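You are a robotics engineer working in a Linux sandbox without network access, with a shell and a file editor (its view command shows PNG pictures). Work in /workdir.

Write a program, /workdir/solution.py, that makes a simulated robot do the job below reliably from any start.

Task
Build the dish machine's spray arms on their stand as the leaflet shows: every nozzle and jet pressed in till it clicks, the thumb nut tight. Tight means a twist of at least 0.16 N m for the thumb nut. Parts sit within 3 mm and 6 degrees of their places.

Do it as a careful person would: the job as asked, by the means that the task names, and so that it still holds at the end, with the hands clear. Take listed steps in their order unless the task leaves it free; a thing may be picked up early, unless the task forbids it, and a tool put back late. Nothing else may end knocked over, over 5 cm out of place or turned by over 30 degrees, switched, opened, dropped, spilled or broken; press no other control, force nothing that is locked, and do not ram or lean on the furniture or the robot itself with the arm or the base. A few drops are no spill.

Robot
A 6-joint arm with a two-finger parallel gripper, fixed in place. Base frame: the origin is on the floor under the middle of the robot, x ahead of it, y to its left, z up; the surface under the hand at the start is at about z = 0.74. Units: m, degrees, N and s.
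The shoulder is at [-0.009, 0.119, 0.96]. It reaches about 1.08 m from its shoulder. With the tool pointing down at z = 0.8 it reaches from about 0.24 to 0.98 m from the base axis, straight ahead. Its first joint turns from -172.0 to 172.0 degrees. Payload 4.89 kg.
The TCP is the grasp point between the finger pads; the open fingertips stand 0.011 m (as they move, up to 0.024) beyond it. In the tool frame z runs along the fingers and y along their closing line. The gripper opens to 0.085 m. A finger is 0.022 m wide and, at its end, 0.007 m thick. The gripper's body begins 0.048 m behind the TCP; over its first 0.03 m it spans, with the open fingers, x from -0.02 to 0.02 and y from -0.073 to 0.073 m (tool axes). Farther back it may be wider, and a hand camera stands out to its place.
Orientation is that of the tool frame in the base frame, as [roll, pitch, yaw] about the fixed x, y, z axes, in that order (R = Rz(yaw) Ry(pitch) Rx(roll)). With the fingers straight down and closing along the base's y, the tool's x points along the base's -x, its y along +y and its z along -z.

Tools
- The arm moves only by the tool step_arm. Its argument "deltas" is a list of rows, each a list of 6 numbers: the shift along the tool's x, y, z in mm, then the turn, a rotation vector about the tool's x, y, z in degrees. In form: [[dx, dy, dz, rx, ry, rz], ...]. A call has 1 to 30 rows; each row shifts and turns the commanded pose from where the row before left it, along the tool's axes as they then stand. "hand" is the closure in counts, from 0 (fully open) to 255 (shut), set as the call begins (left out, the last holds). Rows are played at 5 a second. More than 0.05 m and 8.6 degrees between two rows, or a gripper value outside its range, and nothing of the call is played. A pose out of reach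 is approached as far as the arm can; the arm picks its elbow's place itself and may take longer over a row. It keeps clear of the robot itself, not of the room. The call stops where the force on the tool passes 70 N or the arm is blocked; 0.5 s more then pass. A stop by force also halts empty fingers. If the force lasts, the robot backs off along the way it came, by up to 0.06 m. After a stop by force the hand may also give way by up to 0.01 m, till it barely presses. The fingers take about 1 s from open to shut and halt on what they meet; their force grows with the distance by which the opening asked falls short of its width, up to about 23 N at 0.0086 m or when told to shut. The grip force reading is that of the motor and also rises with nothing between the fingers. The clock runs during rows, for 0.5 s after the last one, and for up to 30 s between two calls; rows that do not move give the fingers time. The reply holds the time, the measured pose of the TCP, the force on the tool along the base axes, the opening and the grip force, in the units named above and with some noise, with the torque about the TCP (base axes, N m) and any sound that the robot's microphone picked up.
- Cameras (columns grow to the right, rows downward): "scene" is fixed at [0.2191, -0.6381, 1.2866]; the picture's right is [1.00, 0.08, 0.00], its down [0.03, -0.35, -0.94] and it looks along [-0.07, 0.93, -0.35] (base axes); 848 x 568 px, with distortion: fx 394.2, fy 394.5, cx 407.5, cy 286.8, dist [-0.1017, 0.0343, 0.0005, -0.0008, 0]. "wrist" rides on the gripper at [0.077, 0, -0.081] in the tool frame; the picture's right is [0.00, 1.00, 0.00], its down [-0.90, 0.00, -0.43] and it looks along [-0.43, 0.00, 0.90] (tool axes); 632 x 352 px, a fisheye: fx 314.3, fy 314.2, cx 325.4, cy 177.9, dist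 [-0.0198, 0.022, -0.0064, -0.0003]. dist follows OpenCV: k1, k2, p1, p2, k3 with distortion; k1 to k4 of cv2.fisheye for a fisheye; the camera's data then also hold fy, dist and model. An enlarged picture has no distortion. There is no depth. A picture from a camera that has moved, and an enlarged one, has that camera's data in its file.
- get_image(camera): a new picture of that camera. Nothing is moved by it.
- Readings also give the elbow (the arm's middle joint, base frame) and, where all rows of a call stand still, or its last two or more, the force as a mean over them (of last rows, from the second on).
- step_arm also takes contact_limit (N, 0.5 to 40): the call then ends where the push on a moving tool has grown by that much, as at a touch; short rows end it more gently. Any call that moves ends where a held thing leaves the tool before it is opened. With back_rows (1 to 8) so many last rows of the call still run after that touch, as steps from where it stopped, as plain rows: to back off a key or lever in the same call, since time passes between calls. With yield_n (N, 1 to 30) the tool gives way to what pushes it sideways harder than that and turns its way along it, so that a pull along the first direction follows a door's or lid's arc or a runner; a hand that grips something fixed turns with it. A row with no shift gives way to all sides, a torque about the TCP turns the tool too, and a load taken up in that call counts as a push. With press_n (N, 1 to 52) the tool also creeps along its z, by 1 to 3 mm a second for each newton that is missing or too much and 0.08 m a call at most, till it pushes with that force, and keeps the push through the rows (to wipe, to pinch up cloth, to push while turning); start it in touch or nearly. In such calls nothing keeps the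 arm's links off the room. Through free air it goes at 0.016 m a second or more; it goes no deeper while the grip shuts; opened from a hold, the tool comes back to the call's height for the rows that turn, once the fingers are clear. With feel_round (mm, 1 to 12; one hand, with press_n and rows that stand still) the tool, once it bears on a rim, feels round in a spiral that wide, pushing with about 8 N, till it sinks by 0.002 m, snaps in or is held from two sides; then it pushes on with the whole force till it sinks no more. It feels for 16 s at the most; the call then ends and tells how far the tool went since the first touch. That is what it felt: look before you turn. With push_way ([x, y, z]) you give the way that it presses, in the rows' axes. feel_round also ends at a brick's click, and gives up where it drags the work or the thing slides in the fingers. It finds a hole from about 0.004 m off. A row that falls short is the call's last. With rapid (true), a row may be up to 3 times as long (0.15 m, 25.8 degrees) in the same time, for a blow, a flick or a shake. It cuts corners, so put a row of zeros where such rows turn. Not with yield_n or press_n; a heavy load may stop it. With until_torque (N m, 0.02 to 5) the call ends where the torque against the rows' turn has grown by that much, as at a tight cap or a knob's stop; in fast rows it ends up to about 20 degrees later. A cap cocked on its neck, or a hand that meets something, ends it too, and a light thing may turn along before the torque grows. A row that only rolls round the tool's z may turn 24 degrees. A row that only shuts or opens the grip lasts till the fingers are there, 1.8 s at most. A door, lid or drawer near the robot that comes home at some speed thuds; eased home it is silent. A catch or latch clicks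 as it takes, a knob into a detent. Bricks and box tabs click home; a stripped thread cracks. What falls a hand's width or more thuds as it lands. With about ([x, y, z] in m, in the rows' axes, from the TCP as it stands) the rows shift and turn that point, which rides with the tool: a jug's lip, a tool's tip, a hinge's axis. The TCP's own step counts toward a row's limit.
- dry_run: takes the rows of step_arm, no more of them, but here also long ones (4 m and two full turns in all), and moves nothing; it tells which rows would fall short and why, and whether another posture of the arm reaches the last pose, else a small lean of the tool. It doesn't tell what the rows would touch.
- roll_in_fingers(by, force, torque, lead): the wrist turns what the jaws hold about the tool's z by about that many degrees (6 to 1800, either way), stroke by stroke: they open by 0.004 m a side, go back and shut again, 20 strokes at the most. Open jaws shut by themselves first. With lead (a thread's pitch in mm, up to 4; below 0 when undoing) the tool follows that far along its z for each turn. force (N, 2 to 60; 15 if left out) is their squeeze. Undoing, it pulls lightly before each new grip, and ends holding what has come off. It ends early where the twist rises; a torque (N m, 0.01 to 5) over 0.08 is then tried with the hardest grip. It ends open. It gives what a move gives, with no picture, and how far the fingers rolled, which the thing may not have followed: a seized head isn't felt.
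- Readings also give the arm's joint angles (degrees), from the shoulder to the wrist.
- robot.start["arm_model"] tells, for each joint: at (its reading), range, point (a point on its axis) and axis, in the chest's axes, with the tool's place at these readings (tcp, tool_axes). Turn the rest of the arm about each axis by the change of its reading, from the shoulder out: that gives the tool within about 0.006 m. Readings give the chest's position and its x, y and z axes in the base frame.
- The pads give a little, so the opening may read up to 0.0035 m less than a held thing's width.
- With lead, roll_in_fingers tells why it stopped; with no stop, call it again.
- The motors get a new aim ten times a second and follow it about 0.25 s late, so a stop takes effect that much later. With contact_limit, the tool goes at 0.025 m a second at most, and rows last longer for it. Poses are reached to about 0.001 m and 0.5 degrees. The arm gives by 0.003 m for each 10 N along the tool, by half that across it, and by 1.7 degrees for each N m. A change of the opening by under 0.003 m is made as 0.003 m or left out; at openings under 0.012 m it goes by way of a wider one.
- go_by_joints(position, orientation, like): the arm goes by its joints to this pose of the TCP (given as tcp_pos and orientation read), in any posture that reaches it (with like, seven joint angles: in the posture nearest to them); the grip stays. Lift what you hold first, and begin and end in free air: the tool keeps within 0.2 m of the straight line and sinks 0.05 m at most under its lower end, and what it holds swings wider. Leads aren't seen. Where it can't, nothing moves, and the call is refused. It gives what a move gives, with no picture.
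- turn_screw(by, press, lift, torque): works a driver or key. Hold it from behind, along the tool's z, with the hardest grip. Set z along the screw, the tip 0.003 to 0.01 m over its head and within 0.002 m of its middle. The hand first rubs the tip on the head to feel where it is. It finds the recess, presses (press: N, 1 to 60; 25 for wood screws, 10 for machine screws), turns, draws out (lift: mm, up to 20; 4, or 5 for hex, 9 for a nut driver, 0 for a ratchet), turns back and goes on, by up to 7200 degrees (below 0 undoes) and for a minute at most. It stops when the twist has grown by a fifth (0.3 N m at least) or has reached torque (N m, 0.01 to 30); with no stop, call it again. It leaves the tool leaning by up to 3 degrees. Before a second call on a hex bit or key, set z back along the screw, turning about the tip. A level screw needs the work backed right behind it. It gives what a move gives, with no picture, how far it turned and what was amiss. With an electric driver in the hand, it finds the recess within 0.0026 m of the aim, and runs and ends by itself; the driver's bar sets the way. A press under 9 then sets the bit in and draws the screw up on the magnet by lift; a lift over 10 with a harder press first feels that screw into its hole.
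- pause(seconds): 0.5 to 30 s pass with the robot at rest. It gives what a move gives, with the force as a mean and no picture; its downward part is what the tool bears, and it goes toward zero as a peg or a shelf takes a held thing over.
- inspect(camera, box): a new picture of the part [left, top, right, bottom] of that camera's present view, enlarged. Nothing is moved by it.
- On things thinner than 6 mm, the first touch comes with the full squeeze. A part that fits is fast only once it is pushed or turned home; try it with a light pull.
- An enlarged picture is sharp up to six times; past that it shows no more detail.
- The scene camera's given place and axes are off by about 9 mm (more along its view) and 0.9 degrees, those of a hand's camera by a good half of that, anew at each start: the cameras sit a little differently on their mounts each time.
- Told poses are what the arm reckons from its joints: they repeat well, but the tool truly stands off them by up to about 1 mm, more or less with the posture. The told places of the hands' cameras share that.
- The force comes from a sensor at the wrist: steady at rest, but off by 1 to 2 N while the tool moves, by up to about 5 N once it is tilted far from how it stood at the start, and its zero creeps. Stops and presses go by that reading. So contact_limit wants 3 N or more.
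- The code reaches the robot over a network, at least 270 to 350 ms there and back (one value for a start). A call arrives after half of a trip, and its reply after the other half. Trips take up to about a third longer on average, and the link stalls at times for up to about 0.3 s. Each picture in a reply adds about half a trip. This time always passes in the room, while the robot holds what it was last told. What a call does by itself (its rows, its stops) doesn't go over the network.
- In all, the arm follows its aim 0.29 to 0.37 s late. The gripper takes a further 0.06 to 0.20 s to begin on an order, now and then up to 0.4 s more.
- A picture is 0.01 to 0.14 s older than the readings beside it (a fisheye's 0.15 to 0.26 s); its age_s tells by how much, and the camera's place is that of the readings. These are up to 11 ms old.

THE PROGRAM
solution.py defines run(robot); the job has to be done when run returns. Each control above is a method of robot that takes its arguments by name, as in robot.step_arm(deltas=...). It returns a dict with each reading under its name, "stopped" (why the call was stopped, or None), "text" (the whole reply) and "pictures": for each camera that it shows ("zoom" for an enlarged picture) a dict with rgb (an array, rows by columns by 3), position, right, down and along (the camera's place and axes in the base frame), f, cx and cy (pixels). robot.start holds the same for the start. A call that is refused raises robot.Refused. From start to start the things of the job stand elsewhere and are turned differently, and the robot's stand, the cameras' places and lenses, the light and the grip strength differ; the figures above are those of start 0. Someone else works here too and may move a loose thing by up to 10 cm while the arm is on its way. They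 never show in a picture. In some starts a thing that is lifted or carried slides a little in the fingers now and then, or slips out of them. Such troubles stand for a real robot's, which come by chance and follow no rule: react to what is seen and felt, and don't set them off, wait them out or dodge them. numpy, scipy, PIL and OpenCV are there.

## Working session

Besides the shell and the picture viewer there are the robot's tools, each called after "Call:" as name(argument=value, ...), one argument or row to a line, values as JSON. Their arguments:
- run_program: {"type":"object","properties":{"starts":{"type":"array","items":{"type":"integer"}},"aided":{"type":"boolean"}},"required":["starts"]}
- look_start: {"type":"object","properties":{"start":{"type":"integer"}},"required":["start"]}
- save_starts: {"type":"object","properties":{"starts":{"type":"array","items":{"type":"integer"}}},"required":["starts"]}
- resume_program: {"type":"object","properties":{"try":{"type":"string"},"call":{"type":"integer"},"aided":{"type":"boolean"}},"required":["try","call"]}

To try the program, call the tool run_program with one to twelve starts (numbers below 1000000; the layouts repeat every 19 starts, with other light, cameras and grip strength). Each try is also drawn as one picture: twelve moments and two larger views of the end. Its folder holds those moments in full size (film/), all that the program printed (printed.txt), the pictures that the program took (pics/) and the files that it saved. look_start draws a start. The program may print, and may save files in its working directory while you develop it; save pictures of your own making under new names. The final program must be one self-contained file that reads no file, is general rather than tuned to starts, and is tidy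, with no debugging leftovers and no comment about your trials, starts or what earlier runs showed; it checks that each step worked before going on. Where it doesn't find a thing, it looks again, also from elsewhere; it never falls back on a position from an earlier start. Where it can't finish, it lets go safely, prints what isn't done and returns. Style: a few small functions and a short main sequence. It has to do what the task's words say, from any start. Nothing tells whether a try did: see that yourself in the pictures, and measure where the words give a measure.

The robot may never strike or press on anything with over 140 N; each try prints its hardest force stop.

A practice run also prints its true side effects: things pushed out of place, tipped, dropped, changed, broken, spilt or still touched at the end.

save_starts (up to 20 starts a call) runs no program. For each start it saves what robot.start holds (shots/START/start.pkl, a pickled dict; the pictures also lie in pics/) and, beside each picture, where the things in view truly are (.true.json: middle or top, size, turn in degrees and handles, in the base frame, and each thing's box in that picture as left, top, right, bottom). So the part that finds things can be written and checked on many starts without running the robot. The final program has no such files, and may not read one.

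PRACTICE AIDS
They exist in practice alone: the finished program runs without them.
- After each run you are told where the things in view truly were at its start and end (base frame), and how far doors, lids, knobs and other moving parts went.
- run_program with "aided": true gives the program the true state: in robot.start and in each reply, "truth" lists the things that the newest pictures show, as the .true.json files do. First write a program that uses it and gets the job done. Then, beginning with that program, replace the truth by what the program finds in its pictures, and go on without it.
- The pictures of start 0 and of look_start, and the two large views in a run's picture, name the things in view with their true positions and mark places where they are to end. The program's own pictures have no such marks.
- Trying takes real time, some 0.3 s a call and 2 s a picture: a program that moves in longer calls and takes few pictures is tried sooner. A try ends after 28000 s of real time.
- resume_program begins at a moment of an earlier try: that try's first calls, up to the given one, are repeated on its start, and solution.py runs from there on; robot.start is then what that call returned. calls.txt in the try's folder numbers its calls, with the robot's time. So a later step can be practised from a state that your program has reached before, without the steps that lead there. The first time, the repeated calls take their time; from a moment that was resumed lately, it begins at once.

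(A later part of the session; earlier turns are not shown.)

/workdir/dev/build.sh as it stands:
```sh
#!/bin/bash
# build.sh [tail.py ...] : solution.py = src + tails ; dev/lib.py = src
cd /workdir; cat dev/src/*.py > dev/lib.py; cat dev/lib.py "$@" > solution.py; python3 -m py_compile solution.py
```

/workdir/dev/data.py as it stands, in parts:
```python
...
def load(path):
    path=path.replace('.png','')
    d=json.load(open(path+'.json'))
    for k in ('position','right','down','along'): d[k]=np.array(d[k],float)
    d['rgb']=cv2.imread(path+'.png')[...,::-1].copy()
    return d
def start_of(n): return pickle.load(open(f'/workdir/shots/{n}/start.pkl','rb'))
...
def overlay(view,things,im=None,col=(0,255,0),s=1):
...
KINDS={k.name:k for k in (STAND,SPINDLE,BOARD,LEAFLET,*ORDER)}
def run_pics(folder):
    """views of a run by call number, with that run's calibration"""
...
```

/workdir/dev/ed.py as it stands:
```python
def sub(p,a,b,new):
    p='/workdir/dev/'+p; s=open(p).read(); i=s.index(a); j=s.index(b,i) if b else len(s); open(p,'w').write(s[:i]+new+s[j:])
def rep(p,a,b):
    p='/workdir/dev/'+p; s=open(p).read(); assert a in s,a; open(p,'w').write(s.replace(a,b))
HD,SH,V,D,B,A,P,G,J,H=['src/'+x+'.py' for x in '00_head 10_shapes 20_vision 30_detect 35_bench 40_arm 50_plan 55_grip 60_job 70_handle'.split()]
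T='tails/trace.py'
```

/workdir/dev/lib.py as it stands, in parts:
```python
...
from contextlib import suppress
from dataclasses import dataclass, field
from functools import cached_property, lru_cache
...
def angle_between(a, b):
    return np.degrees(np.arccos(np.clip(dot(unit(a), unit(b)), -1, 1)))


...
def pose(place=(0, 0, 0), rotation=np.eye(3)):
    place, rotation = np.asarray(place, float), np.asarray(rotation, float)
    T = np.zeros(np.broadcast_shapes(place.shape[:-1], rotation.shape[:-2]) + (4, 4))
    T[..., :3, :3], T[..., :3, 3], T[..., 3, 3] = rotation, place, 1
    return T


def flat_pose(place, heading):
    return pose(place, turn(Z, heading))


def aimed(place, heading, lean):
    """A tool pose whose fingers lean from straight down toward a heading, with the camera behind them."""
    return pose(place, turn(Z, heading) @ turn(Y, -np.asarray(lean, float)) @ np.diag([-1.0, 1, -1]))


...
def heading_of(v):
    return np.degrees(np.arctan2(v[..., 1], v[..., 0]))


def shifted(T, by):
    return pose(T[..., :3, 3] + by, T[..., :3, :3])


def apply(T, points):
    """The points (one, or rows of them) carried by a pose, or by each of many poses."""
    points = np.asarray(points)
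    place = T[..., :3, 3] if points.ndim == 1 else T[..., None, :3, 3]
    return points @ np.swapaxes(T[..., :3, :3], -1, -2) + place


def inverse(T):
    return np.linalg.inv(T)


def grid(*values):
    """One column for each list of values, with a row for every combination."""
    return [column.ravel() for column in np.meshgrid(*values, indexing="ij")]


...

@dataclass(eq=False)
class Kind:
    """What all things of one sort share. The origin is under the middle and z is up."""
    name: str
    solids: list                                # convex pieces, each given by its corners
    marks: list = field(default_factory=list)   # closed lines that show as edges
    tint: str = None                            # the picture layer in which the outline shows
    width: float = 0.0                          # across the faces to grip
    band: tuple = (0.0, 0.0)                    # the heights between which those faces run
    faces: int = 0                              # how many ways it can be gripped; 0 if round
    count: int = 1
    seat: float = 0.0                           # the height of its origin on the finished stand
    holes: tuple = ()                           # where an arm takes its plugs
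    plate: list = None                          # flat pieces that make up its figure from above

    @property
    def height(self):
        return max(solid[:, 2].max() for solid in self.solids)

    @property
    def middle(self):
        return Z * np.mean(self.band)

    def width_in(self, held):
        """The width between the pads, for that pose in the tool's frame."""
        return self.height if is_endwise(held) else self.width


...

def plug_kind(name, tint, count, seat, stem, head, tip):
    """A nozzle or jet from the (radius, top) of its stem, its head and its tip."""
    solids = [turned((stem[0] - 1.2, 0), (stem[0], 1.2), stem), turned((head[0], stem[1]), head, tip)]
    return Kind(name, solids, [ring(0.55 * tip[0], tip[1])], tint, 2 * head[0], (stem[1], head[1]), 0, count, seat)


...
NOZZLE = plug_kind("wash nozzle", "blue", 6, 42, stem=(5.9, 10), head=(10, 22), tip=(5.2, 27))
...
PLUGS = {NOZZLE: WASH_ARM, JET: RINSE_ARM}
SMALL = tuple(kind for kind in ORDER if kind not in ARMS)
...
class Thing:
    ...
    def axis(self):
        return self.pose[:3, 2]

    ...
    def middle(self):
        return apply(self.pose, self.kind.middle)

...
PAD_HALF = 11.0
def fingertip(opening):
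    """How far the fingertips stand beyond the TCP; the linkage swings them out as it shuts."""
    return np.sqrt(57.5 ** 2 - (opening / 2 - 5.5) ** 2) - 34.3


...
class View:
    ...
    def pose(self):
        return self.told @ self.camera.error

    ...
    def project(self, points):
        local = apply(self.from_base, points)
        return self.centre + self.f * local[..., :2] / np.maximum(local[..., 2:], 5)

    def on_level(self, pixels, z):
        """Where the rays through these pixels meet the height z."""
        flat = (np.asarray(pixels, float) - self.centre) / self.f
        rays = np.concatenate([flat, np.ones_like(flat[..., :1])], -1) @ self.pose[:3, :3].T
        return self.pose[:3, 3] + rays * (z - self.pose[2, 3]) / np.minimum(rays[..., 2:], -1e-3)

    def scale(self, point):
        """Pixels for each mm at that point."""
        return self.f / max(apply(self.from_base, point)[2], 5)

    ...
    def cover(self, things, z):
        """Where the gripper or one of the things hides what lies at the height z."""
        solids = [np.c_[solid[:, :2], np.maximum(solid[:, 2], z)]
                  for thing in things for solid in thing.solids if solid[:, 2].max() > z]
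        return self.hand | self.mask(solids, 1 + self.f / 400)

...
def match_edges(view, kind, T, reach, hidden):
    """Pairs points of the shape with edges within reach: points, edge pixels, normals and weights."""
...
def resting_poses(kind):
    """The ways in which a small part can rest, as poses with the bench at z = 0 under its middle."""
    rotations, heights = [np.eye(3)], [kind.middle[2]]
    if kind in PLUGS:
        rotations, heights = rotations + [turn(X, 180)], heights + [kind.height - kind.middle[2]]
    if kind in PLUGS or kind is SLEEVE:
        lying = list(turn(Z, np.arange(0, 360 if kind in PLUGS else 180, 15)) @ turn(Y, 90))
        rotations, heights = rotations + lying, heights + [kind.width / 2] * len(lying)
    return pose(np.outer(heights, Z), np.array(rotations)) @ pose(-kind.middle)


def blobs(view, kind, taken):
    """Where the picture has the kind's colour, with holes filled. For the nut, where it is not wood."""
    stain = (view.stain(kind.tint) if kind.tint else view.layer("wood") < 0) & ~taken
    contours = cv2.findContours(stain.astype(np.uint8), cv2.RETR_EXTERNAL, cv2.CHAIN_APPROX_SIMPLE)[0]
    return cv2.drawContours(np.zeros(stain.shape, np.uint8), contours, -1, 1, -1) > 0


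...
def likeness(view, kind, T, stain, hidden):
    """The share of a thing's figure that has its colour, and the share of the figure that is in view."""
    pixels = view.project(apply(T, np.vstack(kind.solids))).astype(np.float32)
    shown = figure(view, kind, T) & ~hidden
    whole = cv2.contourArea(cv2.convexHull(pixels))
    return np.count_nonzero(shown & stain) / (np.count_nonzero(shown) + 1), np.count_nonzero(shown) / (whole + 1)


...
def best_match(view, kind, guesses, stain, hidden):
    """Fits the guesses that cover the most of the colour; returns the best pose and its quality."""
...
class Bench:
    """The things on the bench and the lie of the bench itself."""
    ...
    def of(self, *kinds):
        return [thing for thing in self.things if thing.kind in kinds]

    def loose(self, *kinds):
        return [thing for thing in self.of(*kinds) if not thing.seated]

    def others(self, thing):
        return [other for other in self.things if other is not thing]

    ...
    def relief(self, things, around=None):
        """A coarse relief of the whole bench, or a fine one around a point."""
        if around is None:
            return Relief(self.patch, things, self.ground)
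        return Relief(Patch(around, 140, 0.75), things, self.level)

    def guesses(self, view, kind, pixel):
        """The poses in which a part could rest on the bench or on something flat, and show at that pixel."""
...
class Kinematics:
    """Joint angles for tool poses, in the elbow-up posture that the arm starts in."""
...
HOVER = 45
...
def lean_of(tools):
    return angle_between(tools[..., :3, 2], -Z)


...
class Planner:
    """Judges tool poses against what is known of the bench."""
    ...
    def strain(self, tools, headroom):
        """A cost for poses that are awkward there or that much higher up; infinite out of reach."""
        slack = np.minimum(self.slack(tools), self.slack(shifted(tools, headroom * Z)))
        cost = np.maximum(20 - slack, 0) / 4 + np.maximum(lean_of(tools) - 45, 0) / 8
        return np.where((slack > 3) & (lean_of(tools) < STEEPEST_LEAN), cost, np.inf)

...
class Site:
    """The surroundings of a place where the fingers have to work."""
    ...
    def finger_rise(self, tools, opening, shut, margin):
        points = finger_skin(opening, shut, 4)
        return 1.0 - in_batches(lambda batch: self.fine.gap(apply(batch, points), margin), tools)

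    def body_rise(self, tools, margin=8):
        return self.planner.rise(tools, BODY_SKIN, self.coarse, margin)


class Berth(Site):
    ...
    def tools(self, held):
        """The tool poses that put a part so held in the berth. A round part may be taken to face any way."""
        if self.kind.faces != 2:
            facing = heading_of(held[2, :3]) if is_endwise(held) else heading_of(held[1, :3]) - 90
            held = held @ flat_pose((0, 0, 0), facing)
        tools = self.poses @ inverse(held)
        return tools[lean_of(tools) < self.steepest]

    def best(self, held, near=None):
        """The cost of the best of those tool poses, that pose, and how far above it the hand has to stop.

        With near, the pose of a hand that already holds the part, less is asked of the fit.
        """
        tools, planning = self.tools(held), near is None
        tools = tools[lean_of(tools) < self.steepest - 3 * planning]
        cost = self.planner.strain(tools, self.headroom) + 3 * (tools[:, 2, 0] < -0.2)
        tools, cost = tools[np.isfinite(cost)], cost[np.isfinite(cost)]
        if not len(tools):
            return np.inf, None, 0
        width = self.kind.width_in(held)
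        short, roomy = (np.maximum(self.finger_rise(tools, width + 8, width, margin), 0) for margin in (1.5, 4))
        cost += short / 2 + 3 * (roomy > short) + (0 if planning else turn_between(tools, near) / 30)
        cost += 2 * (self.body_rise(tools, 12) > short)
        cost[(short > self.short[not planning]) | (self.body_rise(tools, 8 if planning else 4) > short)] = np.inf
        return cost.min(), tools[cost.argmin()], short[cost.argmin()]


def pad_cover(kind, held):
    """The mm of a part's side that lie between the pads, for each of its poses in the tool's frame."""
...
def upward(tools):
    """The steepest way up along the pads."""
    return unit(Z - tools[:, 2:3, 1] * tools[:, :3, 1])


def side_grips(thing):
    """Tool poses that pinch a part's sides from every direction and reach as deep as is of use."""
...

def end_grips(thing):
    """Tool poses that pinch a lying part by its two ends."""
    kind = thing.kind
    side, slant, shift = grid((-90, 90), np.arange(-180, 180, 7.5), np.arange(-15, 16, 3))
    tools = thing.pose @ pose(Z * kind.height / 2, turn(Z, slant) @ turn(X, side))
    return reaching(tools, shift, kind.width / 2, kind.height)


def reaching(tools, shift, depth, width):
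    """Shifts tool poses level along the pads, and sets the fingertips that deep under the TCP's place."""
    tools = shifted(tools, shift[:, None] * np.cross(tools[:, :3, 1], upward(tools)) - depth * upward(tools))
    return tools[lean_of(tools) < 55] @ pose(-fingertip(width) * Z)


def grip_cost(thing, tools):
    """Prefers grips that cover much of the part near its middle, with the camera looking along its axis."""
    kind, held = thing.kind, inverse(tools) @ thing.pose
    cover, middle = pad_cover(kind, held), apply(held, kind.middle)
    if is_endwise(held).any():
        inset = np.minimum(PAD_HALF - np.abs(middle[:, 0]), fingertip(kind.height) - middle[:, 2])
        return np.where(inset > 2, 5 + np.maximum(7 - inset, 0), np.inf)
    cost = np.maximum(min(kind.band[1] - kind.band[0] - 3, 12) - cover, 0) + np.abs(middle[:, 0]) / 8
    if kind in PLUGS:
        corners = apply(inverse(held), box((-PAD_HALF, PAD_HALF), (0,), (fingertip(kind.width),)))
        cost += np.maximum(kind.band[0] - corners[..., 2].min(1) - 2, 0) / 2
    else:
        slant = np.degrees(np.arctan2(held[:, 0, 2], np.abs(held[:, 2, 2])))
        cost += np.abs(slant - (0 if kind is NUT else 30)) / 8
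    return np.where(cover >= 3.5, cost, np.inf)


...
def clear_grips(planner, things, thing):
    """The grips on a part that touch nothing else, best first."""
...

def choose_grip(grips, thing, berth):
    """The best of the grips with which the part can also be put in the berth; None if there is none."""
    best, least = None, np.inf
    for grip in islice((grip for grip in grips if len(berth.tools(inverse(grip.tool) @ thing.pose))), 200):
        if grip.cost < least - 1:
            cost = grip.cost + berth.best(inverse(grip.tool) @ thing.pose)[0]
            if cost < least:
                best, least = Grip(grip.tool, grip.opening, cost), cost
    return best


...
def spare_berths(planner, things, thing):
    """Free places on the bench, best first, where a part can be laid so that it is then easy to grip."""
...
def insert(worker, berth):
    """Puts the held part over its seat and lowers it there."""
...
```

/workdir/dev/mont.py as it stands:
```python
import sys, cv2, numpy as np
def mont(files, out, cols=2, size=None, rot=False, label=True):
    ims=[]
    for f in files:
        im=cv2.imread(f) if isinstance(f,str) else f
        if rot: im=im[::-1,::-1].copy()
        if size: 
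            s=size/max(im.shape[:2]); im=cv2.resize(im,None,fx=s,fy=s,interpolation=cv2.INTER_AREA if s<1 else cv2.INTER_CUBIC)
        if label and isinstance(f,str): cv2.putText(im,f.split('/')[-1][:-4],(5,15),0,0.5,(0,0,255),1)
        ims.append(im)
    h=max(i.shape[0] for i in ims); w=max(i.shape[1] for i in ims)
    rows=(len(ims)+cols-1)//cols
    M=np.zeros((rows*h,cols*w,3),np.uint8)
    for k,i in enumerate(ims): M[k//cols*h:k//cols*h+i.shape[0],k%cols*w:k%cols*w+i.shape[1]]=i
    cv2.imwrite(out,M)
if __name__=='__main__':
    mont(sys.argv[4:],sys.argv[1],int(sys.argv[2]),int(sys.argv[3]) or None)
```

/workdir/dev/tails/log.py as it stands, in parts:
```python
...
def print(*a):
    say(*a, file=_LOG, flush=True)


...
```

```bash
cd /workdir; grep -v "sink\|push\|hole_shift\|measure_\|height_over\|press_home" runs/025_start11/trace.txt | cut -c1-170 
```

```text
[17] sweep 
[47] survey -> stand [579.2 226.2 740.9] cam [-3.9 -1.7  4.2] [0.2 0.1 0.3] counts [1, 1, 1, 1, 6, 1, 1, 4, 1, 1] cpu 30
[51] examine -> wash nozzle [584.6 279.8 751.3] tilt 89 q0.94
[51] set_aside wash nozzle
[51] take lean 7U cost 5.2 room 10 cover 8.0
[65] lay_down -> [587.2 402.2 750.9]
[69] examine -> top washer [535.6 221.9 751.6] tilt 22 q0.88
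[69] set_aside top washer
[69] take lean 48T cost 1.5 room 10 cover 6.0
[83] lay_down -> [323.2 426.2 745.4]
[87] examine -> thrust bearing [ 785.5 -143.4  750.5] tilt 17 q0.90
[87] take lean 31T cost 2.9 room 10 cover 7.0
[104] work_in -> True lean 45T off [0.5 1.2 3.3] enough 5.0 F [ 4.7 -0.9  2.1]
[108] install -> DONE thrust bearing t 282 cpu 55
[110] examine -> wash arm [429.6 357.2 751.9] tilt 0 q0.00
[110] take lean 38T cost 2.2 room 10 cover 20.0
[122] work_in -> True lean 37T off [0.4 0.  1.8] enough 5.0 F [ 4.3 -0.1 -1.5]
[126] install -> DONE wash arm t 328 cpu 58
[130] examine -> wash nozzle [630.6  78.3 751.8] tilt 90 q0.99
[130] take lean 45U cost 2.9 room 10 cover 9.0
[143] work_in -> True lean 43T off [-0.2  0.4  2. ] enough 2.6 F [ 0.5 -2.9  6.9]
[151] install -> DONE wash nozzle t 393 cpu 68
[155] examine -> wash nozzle [ 647.5 -102.3  752. ] tilt 89 q0.98
[155] take lean 44U cost 2.6 room 10 cover 8.0
the wash nozzle is not where it was
[164] examine -> wash nozzle [585.8 400.9 751.6] tilt 90 q0.97
[164] take lean 30U cost 3.2 room 10 cover 9.0
[181] work_in -> True lean 59T off [ 1.1 -0.5  2.8] enough 3.8 F [-2.9 -2.6  1.5]
[189] install -> DONE wash nozzle t 489 cpu 83
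[193] examine -> wash nozzle [762.9 128.9 751.6] tilt 90 q0.92
[193] take lean 22U cost 8.4 room 6 cover 12.0
[210] work_in -> True lean 67T off [-0.2  0.8  1.9] enough 2.3 F [ 3.9 -4.   5.4]
[218] install -> DONE wash nozzle t 556 cpu 91
the wash nozzle is no longer there
the wash nozzle is no longer there
[230] sweep 
[252] examine -> wash nozzle [619.9 -90.3 751.1] tilt 91 q0.95
[252] take lean 23U cost 3.7 room 10 cover 9.0
[269] work_in -> True lean 67T off [ 1.4 -0.6  4.8] enough 5.5 F [-2.6 -4.7  2.9]
[277] install -> DONE wash nozzle t 695 cpu 120
the wash nozzle is no longer there
[286] examine -> wash nozzle [898.7 -47.  752. ] tilt 89 q0.97
[286] take lean 44U cost 11.1 room 6 cover 4.0
[299] work_in -> True lean 43T off [-0.5 -0.3  2.1] enough 4.1 F [-1.1 -2.9  5.3]
[307] install -> DONE wash nozzle t 771 cpu 129
[311] examine -> wash nozzle [962.3   7.2 751.2] tilt 90 q1.00
[311] set_aside wash nozzle
[311] take lean 8U cost 0.4 room 10 cover 12.0
[324] lay_down -> [ 875.2 -197.8  750.9]
the wash nozzle is no longer there
[339] examine -> wash nozzle [ 867.6 -196.9  751.4] tilt 90 q0.99
[339] take lean 30U cost 3.2 room 10 cover 9.0
[356] work_in -> True lean 59T off [ 0.7 -1.1  3. ] enough 4.2 F [-2.4 -2.  -0.1]
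[364] install -> DONE wash nozzle t 906 cpu 141
[368] examine -> spacer sleeve [784.1 237.6 758.5] tilt 1 q0.90
[368] take lean 30T cost 0.1 room 10 cover 15.5
[380] work_in -> True lean 29T off [ 0.6 -0.7  2.6] enough 5.0 F [-1.4  0.   0.6]
[384] install -> DONE spacer sleeve t 952 cpu 146
[386] examine -> rinse arm [268.6 580.4 748.9] tilt 0 q0.00
[386] take lean 30T cost 1.2 room 10 cover 13.5
[397] work_in -> True lean 30T off [0.2 0.1 1. ] enough 5.0 F [ 0.2 -1.8  2.9]
[401] install -> DONE rinse arm t 992 cpu 149
[405] examine -> rinse jet [582.7  40.4 749.4] tilt 90 q0.97
[405] take lean 22U cost 4.1 room 10 cover 8.0
[419] work_in -> True lean 67T off [ 0.3  0.8 -0.2] enough 5.5 F [ 7.4 -1.2  2.8]
[427] install -> DONE rinse jet t 1056 cpu 157
[431] examine -> rinse jet [742.2 216.  749.3] tilt 90 q0.99
[431] set_aside rinse jet
[431] take lean 22T cost 0.4 room 10 cover 11.0
[444] lay_down -> [467.2 474.2 748.9]
[448] examine -> rinse jet [468.2 474.6 749.4] tilt 91 q0.96
[448] take lean 23U cost 4.6 room 10 cover 8.5
[471] work_in -> True lean 66T off [ 0.1 -1.  -0.4] enough 2.6 F [-2.4 -3.4  3.8]
[479] install -> DONE rinse jet t 1174 cpu 170
[483] examine -> rinse jet [721.2   0.2 757.6] tilt 91 q0.95
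[483] take lean 23U cost 8.1 room 10 cover 3.5
  [491] step_arm n21 {} pos [553.9 118.4 887.9] F [-2.9 -2.6  2. ] T [0.03, -0.31, -0.58] w 0.0 stop stopped in row 15: the held thing left the tool; the commanded pose i
     text: joints allow a turn about the tool's z of: [140.0, -200.0] | heard: thud | stopped in row 15: the held thing left the tool; the commanded pose is now the measu
the arm did not get there (stopped in row 15: the held thing left the tool; the commanded pose is now the measured one)
[499] examine -> rinse jet [935.3  54.9 757.4] tilt 87 q0.93
[499] set_aside rinse jet
[499] take lean 35T cost 6.6 room 10 cover 7.5
[512] lay_down -> [467.2 474.2 748.9]
[516] examine -> rinse jet [466.9 474.8 749.5] tilt 89 q0.96
[516] take lean 22U cost 4.1 room 10 cover 8.5
[528] work_in -> True lean 66T off [1.  0.  0.6] enough 5.5 F [-3.  -3.9  3. ]
[536] install -> DONE rinse jet t 1315 cpu 186
[544] sweep 
[566] examine -> rinse jet [647.9 102.9 749.8] tilt 91 q0.86
[566] set_aside rinse jet
there is no room to grip the rinse jet
[573] examine -> rinse jet [647.7 102.8 750.3] tilt 90 q0.94
[573] set_aside rinse jet
there is no room to grip the rinse jet
[574] sweep 
[596] examine -> rinse jet [647.7 103.1 749.6] tilt 91 q0.93
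[596] set_aside rinse jet
there is no room to grip the rinse jet
[603] examine -> rinse jet [648.1 102.8 749.2] tilt 92 q0.88
[603] set_aside rinse jet
there is no room to grip the rinse jet
[610] examine -> rinse jet [648.1 102.9 749.3] tilt 91 q0.87
[610] set_aside rinse jet
there is no room to grip the rinse jet
[611] sweep 
[633] examine -> rinse jet [647.8 102.8 749.7] tilt 91 q0.85
[633] set_aside rinse jet
there is no room to grip the rinse jet
[640] examine -> rinse jet [648.2 103.  749.3] tilt 92 q0.87
[640] set_aside rinse jet
there is no room to grip the rinse jet
[647] examine -> rinse jet [648.1 103.  749.1] tilt 91 q0.84
[647] set_aside rinse jet
there is no room to grip the rinse jet
[648] sweep 
[670] examine -> rinse jet [648.  102.7 749.4] tilt 91 q0.86
[670] set_aside rinse jet
there is no room to grip the rinse jet
[677] examine -> rinse jet [647.9 103.1 749.6] tilt 91 q0.83
[677] set_aside rinse jet
there is no room to grip the rinse jet
Not finished: the rinse jet could not be fitted.
```

```bash
cd /workdir; python3 - <<'EOF'
import sys; sys.path.insert(0,'/workdir/dev')
from data import *
vs,th=run_pics('runs/025_start5')
ims=[]
for c in (87,89,92,94):
    c=min(vs,key=lambda k:abs(k-c)); ims.append(vs[c].rgb[...,::-1])
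vs,th=run_pics('runs/025_start11')
for c in (564,566):
    c=min(vs,key=lambda k:abs(k-c)); ims.append(vs[c].rgb[...,::-1])
mont(ims,'v/a.png',3,(450,450))
print([c for c in vs if 150<c<165 or 217<c<232 or 276<c<288 or 323<c<340])
EOF
```

```text
Traceback (most recent call last):
  File "<stdin>", line 10, in <module>
  File "/workdir/dev/mont.py", line 8, in mont
    s=size/max(im.shape[:2]); im=cv2.resize(im,None,fx=s,fy=s,interpolation=cv2.INTER_AREA if s<1 else cv2.INTER_CUBIC)
      ~~~~^~~~~~~~~~~~~~~~~~
TypeError: unsupported operand type(s) for /: 'tuple' and 'int'
```

View /workdir/v/a.png

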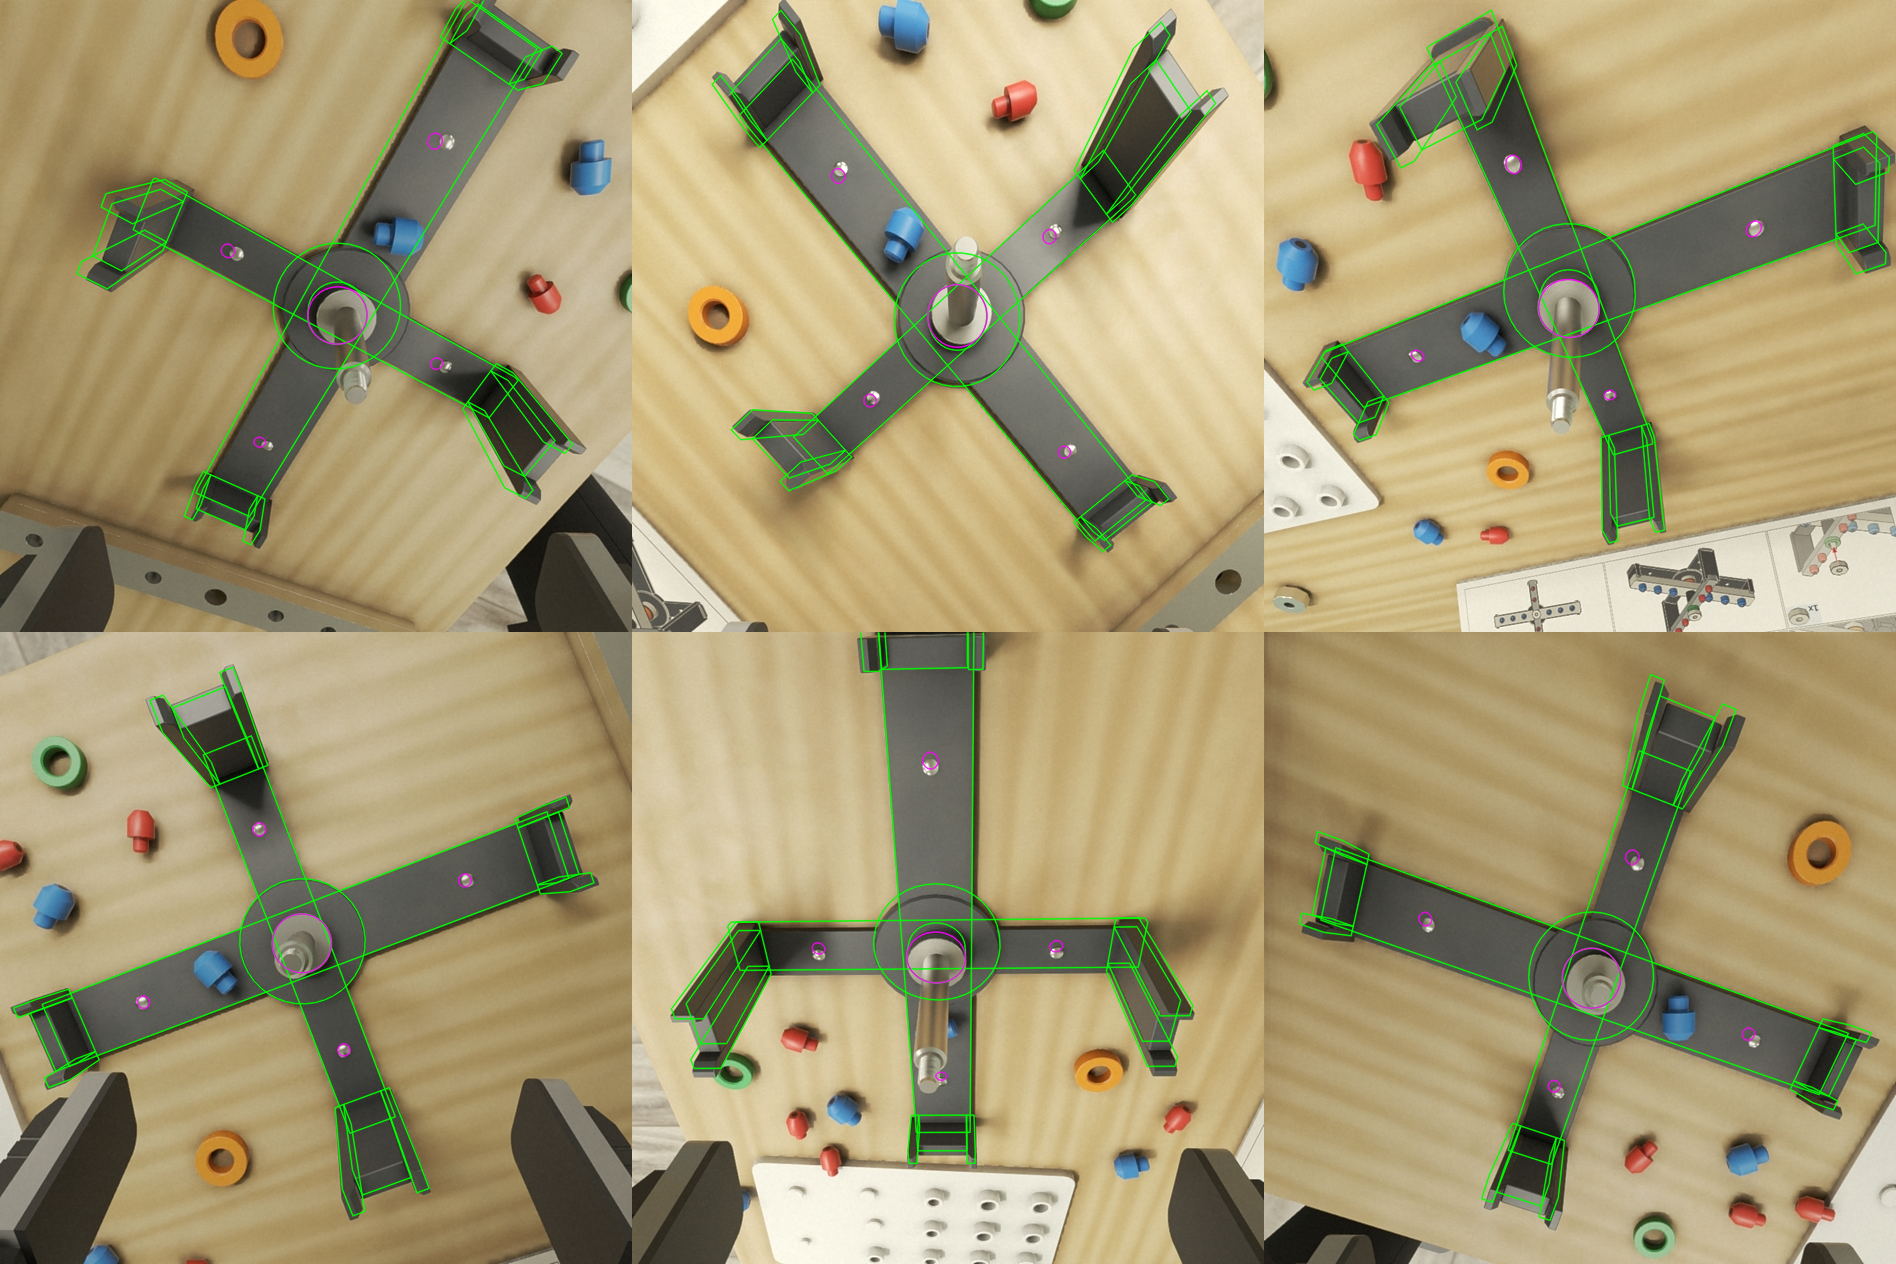

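```bash
cd /workdir; rm v/a.png; python3 - <<'EOF'
import sys; sys.path.insert(0,'/workdir/dev')
from data import *
vs,th=run_pics('runs/025_start5')
ims=[]
for c in (87,89):
    c=min(vs,key=lambda k:abs(k-c)); ims.append(vs[c].rgb[...,::-1])
vs,th=run_pics('runs/025_start11')
for c in (566,):
    c=min(vs,key=lambda k:abs(k-c)); ims.append(vs[c].rgb[...,::-1])
l=[c for c in vs if 152<c<161 or 217<c<231 or 276<c<284 or 323<c<338]
print(l)
for c in l:
    im=vs[c].rgb[...,::-1].copy(); cv2.putText(im,str(c),(5,30),0,1,(0,0,255),2); ims.append(im)
mont(ims,'v/a.png',6,260)
EOF
```

```text
[153, 155, 157, 160, 220, 223, 225, 227, 229, 279, 282, 326, 329, 331, 333, 335, 337]
```

View /workdir/v/a.png

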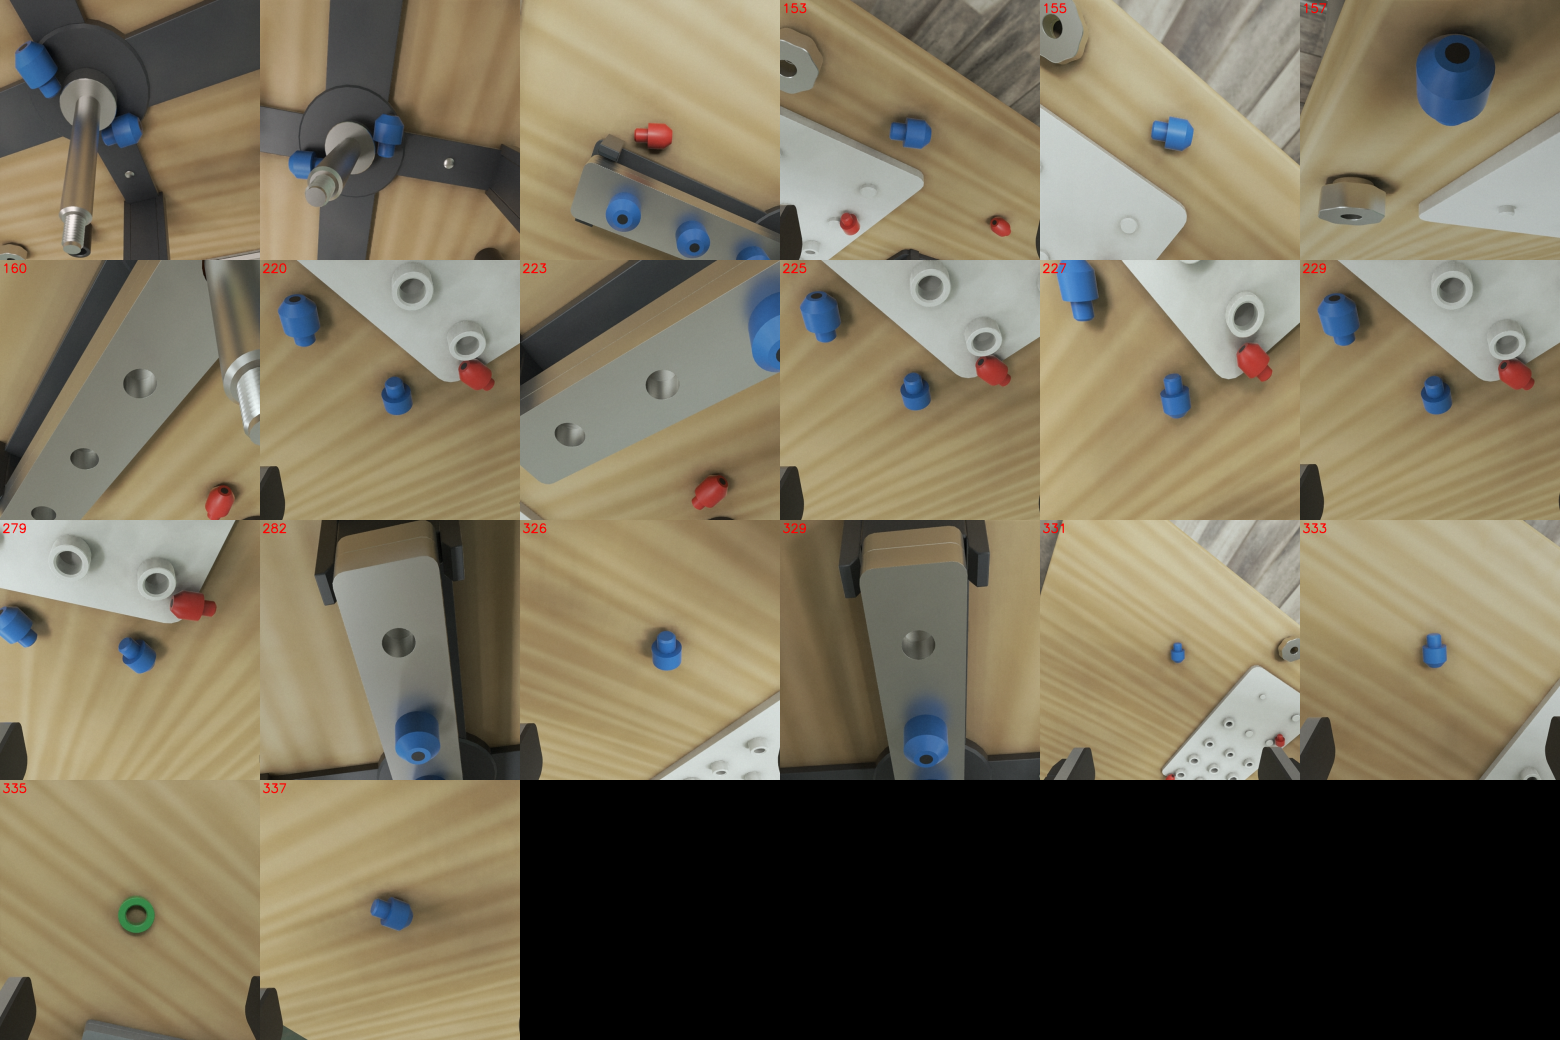

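```bash
cd /workdir; python3 - <<'EOF'
import sys; sys.path.insert(0,'/workdir/dev')
from data import *
np.set_printoptions(precision=1,suppress=True)
vs,th=run_pics('runs/025_start11')
st=pickle.load(open('runs/025_start11/states.pkl','rb'))
ims=[]
for c in (220,229,279,326):
    s=st[max(k for k in st if k<c)]
    things=[Thing(KINDS[a],b,cc) for a,b,cc in s['things']]
    b=Bench(things[0]); b.things=things
    v=vs[c]; ctr=v.on_level(v.size/2,751)
    t=min(b.loose(NOZZLE),key=lambda t:np.linalg.norm(t.middle-ctr))
    hidden=v.cover(b.others(t),t.middle[2]); stain=blobs(v,NOZZLE,hidden)
    print(c,t.middle,t.axis,likeness(v,NOZZLE,t.pose,stain,hidden),v.scale(t.middle))
    q,T=best_match(v,NOZZLE,[t.pose],stain,hidden); print(q,T[:3,3],T[:3,2],likeness(v,NOZZLE,T,stain,hidden))
    g=b.guesses(v,NOZZLE,v.project(t.middle)); q2,T2=best_match(v,NOZZLE,g,stain,hidden); print(q2,T2[:3,3],T2[:3,2])
    im=overlay(v,[t],s=3); u,w=(v.project(t.middle)*3).astype(int); ims.append(im[w-200:w+200,u-200:u+200])
mont(ims,'v/a.png',4,350)
EOF
```

```text
220 [957.7   6.4 751.2] [-1.  -0.3 -0.1] (np.float64(0.8747083108957099), np.float64(1.013213313387127)) 3.567800324143148
0.335491470908548 [974.2   9.8 751. ] [-1.  -0.2  0. ] (np.float64(0.9), np.float64(1.0182994280596318))
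0.3563506493900495 [974.7   9.7 750.7] [-1.  -0.2  0. ]
229 [958.1   6.5 751.1] [-1.  -0.2  0. ] (np.float64(0.8849687614847482), np.float64(1.0176162907792037)) 3.5655546439909434
0.3884392371830962 [975.    9.2 750.8] [-1.  -0.2  0. ] (np.float64(0.9076268048870788), np.float64(1.019096673350178))
0.3583514421768939 [975.1   9.6 750.7] [-1.  -0.2  0. ]
279 [959.5   6.6 750.9] [-1.  0. -0.] (np.float64(0.8535031847133758), np.float64(1.009949949263634)) 3.557740060540453
0.30998102581874615 [974.5   7.6 751.1] [-1.  -0.1 -0. ] (np.float64(0.8591747146619843), np.float64(1.0091065445690706))
0.3366569786041512 [974.1   8.9 751.3] [-1.  -0.2 -0. ]
326 [ 875.2 -197.8  750.9] [0.2 1.  0. ] (np.float64(0.527509228335384), np.float64(1.0115012690815652)) 3.5755708538710937
0.08954774172165476 [ 864.2 -211.   750.2] [0.5 0.9 0. ] (np.float64(0.7723492723492723), np.float64(1.0040916407716727))
0.16011631910332427 [ 859. -203.  752.] [ 0.9  0.4 -0.1]
```

```bash
cd /workdir; python3 - <<'EOF'
import sys; sys.path.insert(0,'/workdir/dev')
from data import *
np.set_printoptions(precision=1,suppress=True)
vs,th=run_pics('runs/025_start11')
st=pickle.load(open('runs/025_start11/states.pkl','rb'))
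ims=[]
for c in (220,229,279,326):
    s=st[max(k for k in st if k<c)]
    things=[Thing(KINDS[a],b,cc) for a,b,cc in s['things']]
    b=Bench(things[0]); b.things=things
    v=vs[c]; ctr=v.on_level(v.size/2,751)
    t=min(b.loose(NOZZLE),key=lambda t:np.linalg.norm(t.middle-ctr))
    hidden=v.cover(b.others(t),t.middle[2]); stain=blobs(v,NOZZLE,hidden)
    q,T=best_match(v,NOZZLE,[t.pose],stain,hidden)
    im=overlay(v,[Thing(NOZZLE,T)],s=3); u,w=(v.project(t.middle)*3).astype(int); ims.append(im[w-200:w+200,u-200:u+200])
    m=match_edges(v,NOZZLE,T,1.2,hidden); print(np.round(m[3],1).mean(), angle_between(v.pose[:3,3]-t.middle,Z))
mont(ims,'v/a.png',4,350)
EOF
```

```text
0.6595744680851063 45.28641194993828
0.6648936170212766 45.32264183593334
0.5694736842105264 45.40439555633579
0.4101449275362319 45.077372326577276
```

View /workdir/v/a.png

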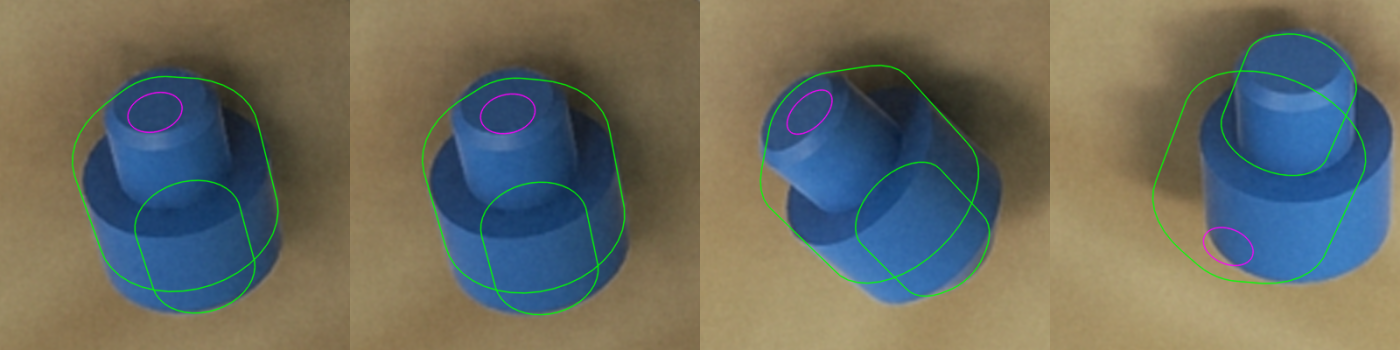

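```bash
cd /workdir; cat dev/t_grip.py; python3 - <<'EOF'
import sys; sys.path.insert(0,'/workdir/dev')
from data import *
np.set_printoptions(precision=1,suppress=True)
def bench_from(f):
    e,g,top,ground,th=pickle.load(open(f,'rb'))
    things=[Thing(KINDS[a],b) for a,b in th]
    b=Bench(things[0]); b.top,b.bare,b.ground,b.things=np.minimum(top,1),np.maximum(top-1,0),ground,things
    return b
for f,place in (('runs/025_start5/b89.pkl',[621.8,291,758]),('runs/025_start5/b94.pkl',[604.9,228,758]),('runs/025_start11/b566.pkl',[648,103,750])):
    b=bench_from(f); pl=Planner(Kinematics(start_of(5)),b)
    t=min(b.of(*SMALL),key=lambda t:np.linalg.norm(t.middle-place))
    g=clear_grips(pl,b.things,t); print(len(g),[round(x.cost,1) for x in g[:5]])
    r=end_grips(t); print(len(r), np.isfinite(pl.strain(r,HOVER)).sum())
    site=Site(pl,b.others(t),t.middle); site.coarse=b.relief(b.things)
    for room,margin in ((5,3),(3,1.5)):
        rise=site.finger_rise(r,27+2*room,27,margin); print(np.sort(rise)[:10], np.sort(site.body_rise(r[rise<8]))[:5])
    print([ (len(x.poses), choose_grip(g,t,x) is not None) for x in spare_berths(pl,b.others(t),t)])
EOF
```

```text
import sys,time; sys.path.insert(0,'/workdir/dev')
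from data import *
def bench_from(f):
    e,g,top,ground,th=pickle.load(open(f,'rb'))
    things=[Thing(KINDS[a],b) for a,b in th]
    b=Bench(things[0]); b.top,b.bare,b.ground,b.things=np.minimum(top,1),np.maximum(top-1,0),ground,things
    return b
def describe(thing,g,berth):
    held=inverse(g.tool)@thing.pose
    c,P,short=berth.best(held); t=P@inverse(held)
    return f'cost {g.cost:.1f} open {g.opening-thing.kind.width:.0f} lean {lean_of(g.tool):.0f}{"T" if g.tool[2,0]>0 else "U"} cover {pad_cover(thing.kind,held[None])[0]} mid {np.round(apply(held,thing.kind.middle),0)} seat lean {lean_of(t):.0f}{"T" if t[2,0]>0 else "U"} short {short:.1f}'
if __name__=='__main__':
  for f in sys.argv[1:]:
    n=int(f.split('start')[-1].split('/')[0])
    b=bench_from(f); pl=Planner(Kinematics(start_of(n%19)),b)
    print(f)
    for kind in ORDER:
        for seat,thing in zip(seats(b,kind),b.loose(kind)):
            t0=time.time()
            gs=clear_grips(pl,b.things,thing); t1=time.time()
            berth=seat_berth(pl,b.others(thing),kind,seat)
            g=choose_grip(gs,thing,berth)
            print(f' {kind.name[:11]:11s} {np.round(thing.middle[:2])} n{len(gs)} t{t1-t0:.1f}+{time.time()-t1:.1f}', describe(thing,g,berth) if g else None)
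            thing.pose,thing.seated=seat,True
0 []
330 330
[1.3 1.3 1.6 1.6 1.6 1.6 1.6 1.6 1.7 1.7] [14.3 14.3 14.3 15.2 15.2]
[1.3 1.3 1.6 1.6 1.6 1.6 1.6 1.6 1.6 1.6] [14.3 14.3 14.3 14.3 15.2]
[(28, False), (28, False), (6, False), (6, False), (26, False), (22, False), (4, False), (20, False), (4, False), (24, False), (14, False), (30, False)]
0 []
308 308
[6.9 6.9 7.4 7.4 8.1 8.1 8.1 8.1 8.1 8.1] [-47.5 -23.8  -7.   10.7]
[4.3 4.3 5.6 5.6 6.9 6.9 6.9 6.9 7.4 7.4] [-47.5 -47.5 -45.5 -32.  -23.8]
[(28, False), (28, False), (6, False), (4, False), (6, False), (26, False), (16, False), (22, False), (20, False), (24, False), (14, False), (4, False)]
0 []
330 330
[2.2 2.2 2.2 2.2 3.4 3.4 3.6 3.6 3.6 3.6] [-49.1 -44.1 -44.1 -43.9 -43.9]
[2.1 2.1 2.1 2.1 3.4 3.4 3.5 3.5 3.5 3.5] [-49.1 -48.2 -48.2 -44.1 -44.1]
[(24, False), (12, False), (16, False), (28, False), (2, False), (28, False), (30, False), (10, False), (28, False), (30, False), (14, False), (20, False)]
```

```bash
cd /workdir/dev && python3 - <<'EOF'
from ed import *
sub(SH,'''
    def width_in(self, held):''','def plug_kind','\n\n')
sub(G,'''        if self.kind.faces != 2:''','''        tools = self.poses @''','''        if self.kind.faces != 2:
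            held = held @ flat_pose((0, 0, 0), heading_of(held[1, :3]) - 90)
''')
rep(G,"width = self.kind.width_in(held)","width = np.ptp(apply(held, np.vstack(self.kind.solids))[:, 1]).round()")
sub(G,'def end_grips(thing):','def reaching(','''def rough_grips(thing, width):
    """Tool poses that close on a part of that width from any side, however it then turns in the fingers."""
    heading, lean, shift = grid(heading_of(thing.axis) + np.arange(7.5, 360, 15), np.arange(-50, 51, 10), (-6, 0, 6))
    return reaching(aimed(thing.centre, heading, lean), shift, thing.kind.width / 2, width)


''')
sub(G,'def grip_cost(thing, tools):','''    if kind in PLUGS:
        corners''','''def rough_cost(thing, tools):
    """Prefers grips that have the part's centre well inside the pads."""
    centre = apply(inverse(tools), thing.centre)
    inset = np.minimum(PAD_HALF - np.abs(centre[:, 0]), fingertip(thing.kind.width) - centre[:, 2])
    return np.where(inset > 2, 9 + np.maximum(7 - inset, 0), np.inf)


def side_cost(thing, tools):
    """Prefers grips that cover much of the part near its middle, with the camera looking along its axis."""
    kind, held = thing.kind, inverse(tools) @ thing.pose
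    cover, middle = pad_cover(kind, held), apply(held, kind.middle)
    cost = np.maximum(min(kind.band[1] - kind.band[0] - 3, 12) - cover, 0) + np.abs(middle[:, 0]) / 8
''')
sub(G,'@dataclass\nclass Grip:','def choose_grip','''@dataclass
class Grip:
    tool: np.ndarray
    opening: float
    cost: float
    rough: bool = False


def clear_grips(planner, things, thing, rough=False):
    """The grips on a part that touch nothing else, best first."""
    site, grips = Site(planner, [other for other in things if other is not thing], thing.middle), []
    site.coarse, shut = planner.bench.relief(things), thing.kind.width
    width = round(2 * np.linalg.norm(np.vstack(thing.solids) - thing.centre, axis=1).max()) if rough else shut
    poses = rough_grips(thing, width) if rough else side_grips(thing)
    poses = poses[np.isfinite(planner.strain(poses, HOVER))]
    for room, margin, penalty in ((2, 2, 0), (1, 1, 3)) if rough else ((5, 3, 0), (3, 1.5, 3)):
        opening = width + 2 * room
        rise = site.finger_rise(poses, opening, shut, margin)
        tools = shifted(poses, upward(poses) * (np.maximum(rise, 0) / upward(poses)[:, 2])[:, None])[rise < 25]
        cost = (rough_cost if rough else side_cost)(thing, tools) + planner.strain(tools, HOVER) + penalty
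        tools, cost = tools[np.isfinite(cost)], cost[np.isfinite(cost)]
        clear = (site.body_rise(tools, 5 + margin) <= 0) & (site.finger_rise(tools, opening, shut, margin) < 0.3)
        grips += [Grip(tool, opening, value, rough) for tool, value in zip(tools[clear], cost[clear])]
    return sorted(grips, key=lambda grip: grip.cost)


''')
rep(G,"Grip(grip.tool, grip.opening, cost), cost","replace(grip, cost=cost), cost")
rep(HD,"import dataclass, field","import dataclass, field, replace")
rep(SH,'''    @property
    def solids(self):''','''    @property
    def centre(self):
        return apply(self.pose, Z * self.kind.height / 2)

    @property
    def solids(self):''')
EOF
cd /workdir; dev/build.sh dev/tails/log.py dev/tails/trace.py; cat > dev/t_hem.py <<'EOF'
import sys,time; sys.path.insert(0,'/workdir/dev')
from t_grip import *
np.set_printoptions(precision=1,suppress=True)
for f,place in (('runs/025_start5/b89.pkl',[621.8,291,758]),('runs/025_start5/b94.pkl',[604.9,228,758]),('runs/025_start11/b566.pkl',[648,103,750])):
    b=bench_from(f); pl=Planner(Kinematics(start_of(5)),b)
    t=min(b.of(*SMALL),key=lambda t:np.linalg.norm(t.middle-place))
    t0=time.time(); g=clear_grips(pl,b.things,t,True); print(len(g),[(round(x.cost,1),int(lean_of(x.tool)),int(angle_between(x.tool[:3,1],t.axis)),x.opening) for x in g[:5]],time.time()-t0)
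    print([ (len(x.poses), choose_grip(g,t,x) is not None) for x in spare_berths(pl,b.others(t),t)])
EOF
python3 dev/t_hem.py
```

```text
0 [] 0.23735737800598145
[(28, False), (28, False), (6, False), (6, False), (26, False), (22, False), (4, False), (20, False), (4, False), (24, False), (14, False), (30, False)]
2 [(np.float64(13.3), 19, 112, 33), (np.float64(16.3), 19, 112, 31)] 0.22830653190612793
[(28, True), (28, True), (6, True), (4, True), (6, False), (26, True), (16, True), (22, True), (20, True), (24, True), (14, True), (4, True)]
26 [(np.float64(11.9), 9, 7, 30), (np.float64(11.9), 9, 157, 30), (np.float64(11.9), 9, 172, 30), (np.float64(11.9), 9, 22, 30), (np.float64(12.4), 0, 157, 30)] 0.21766018867492676
[(24, True), (12, True), (16, True), (28, True), (2, True), (28, True), (30, True), (10, True), (28, True), (30, True), (14, True), (20, True)]
```

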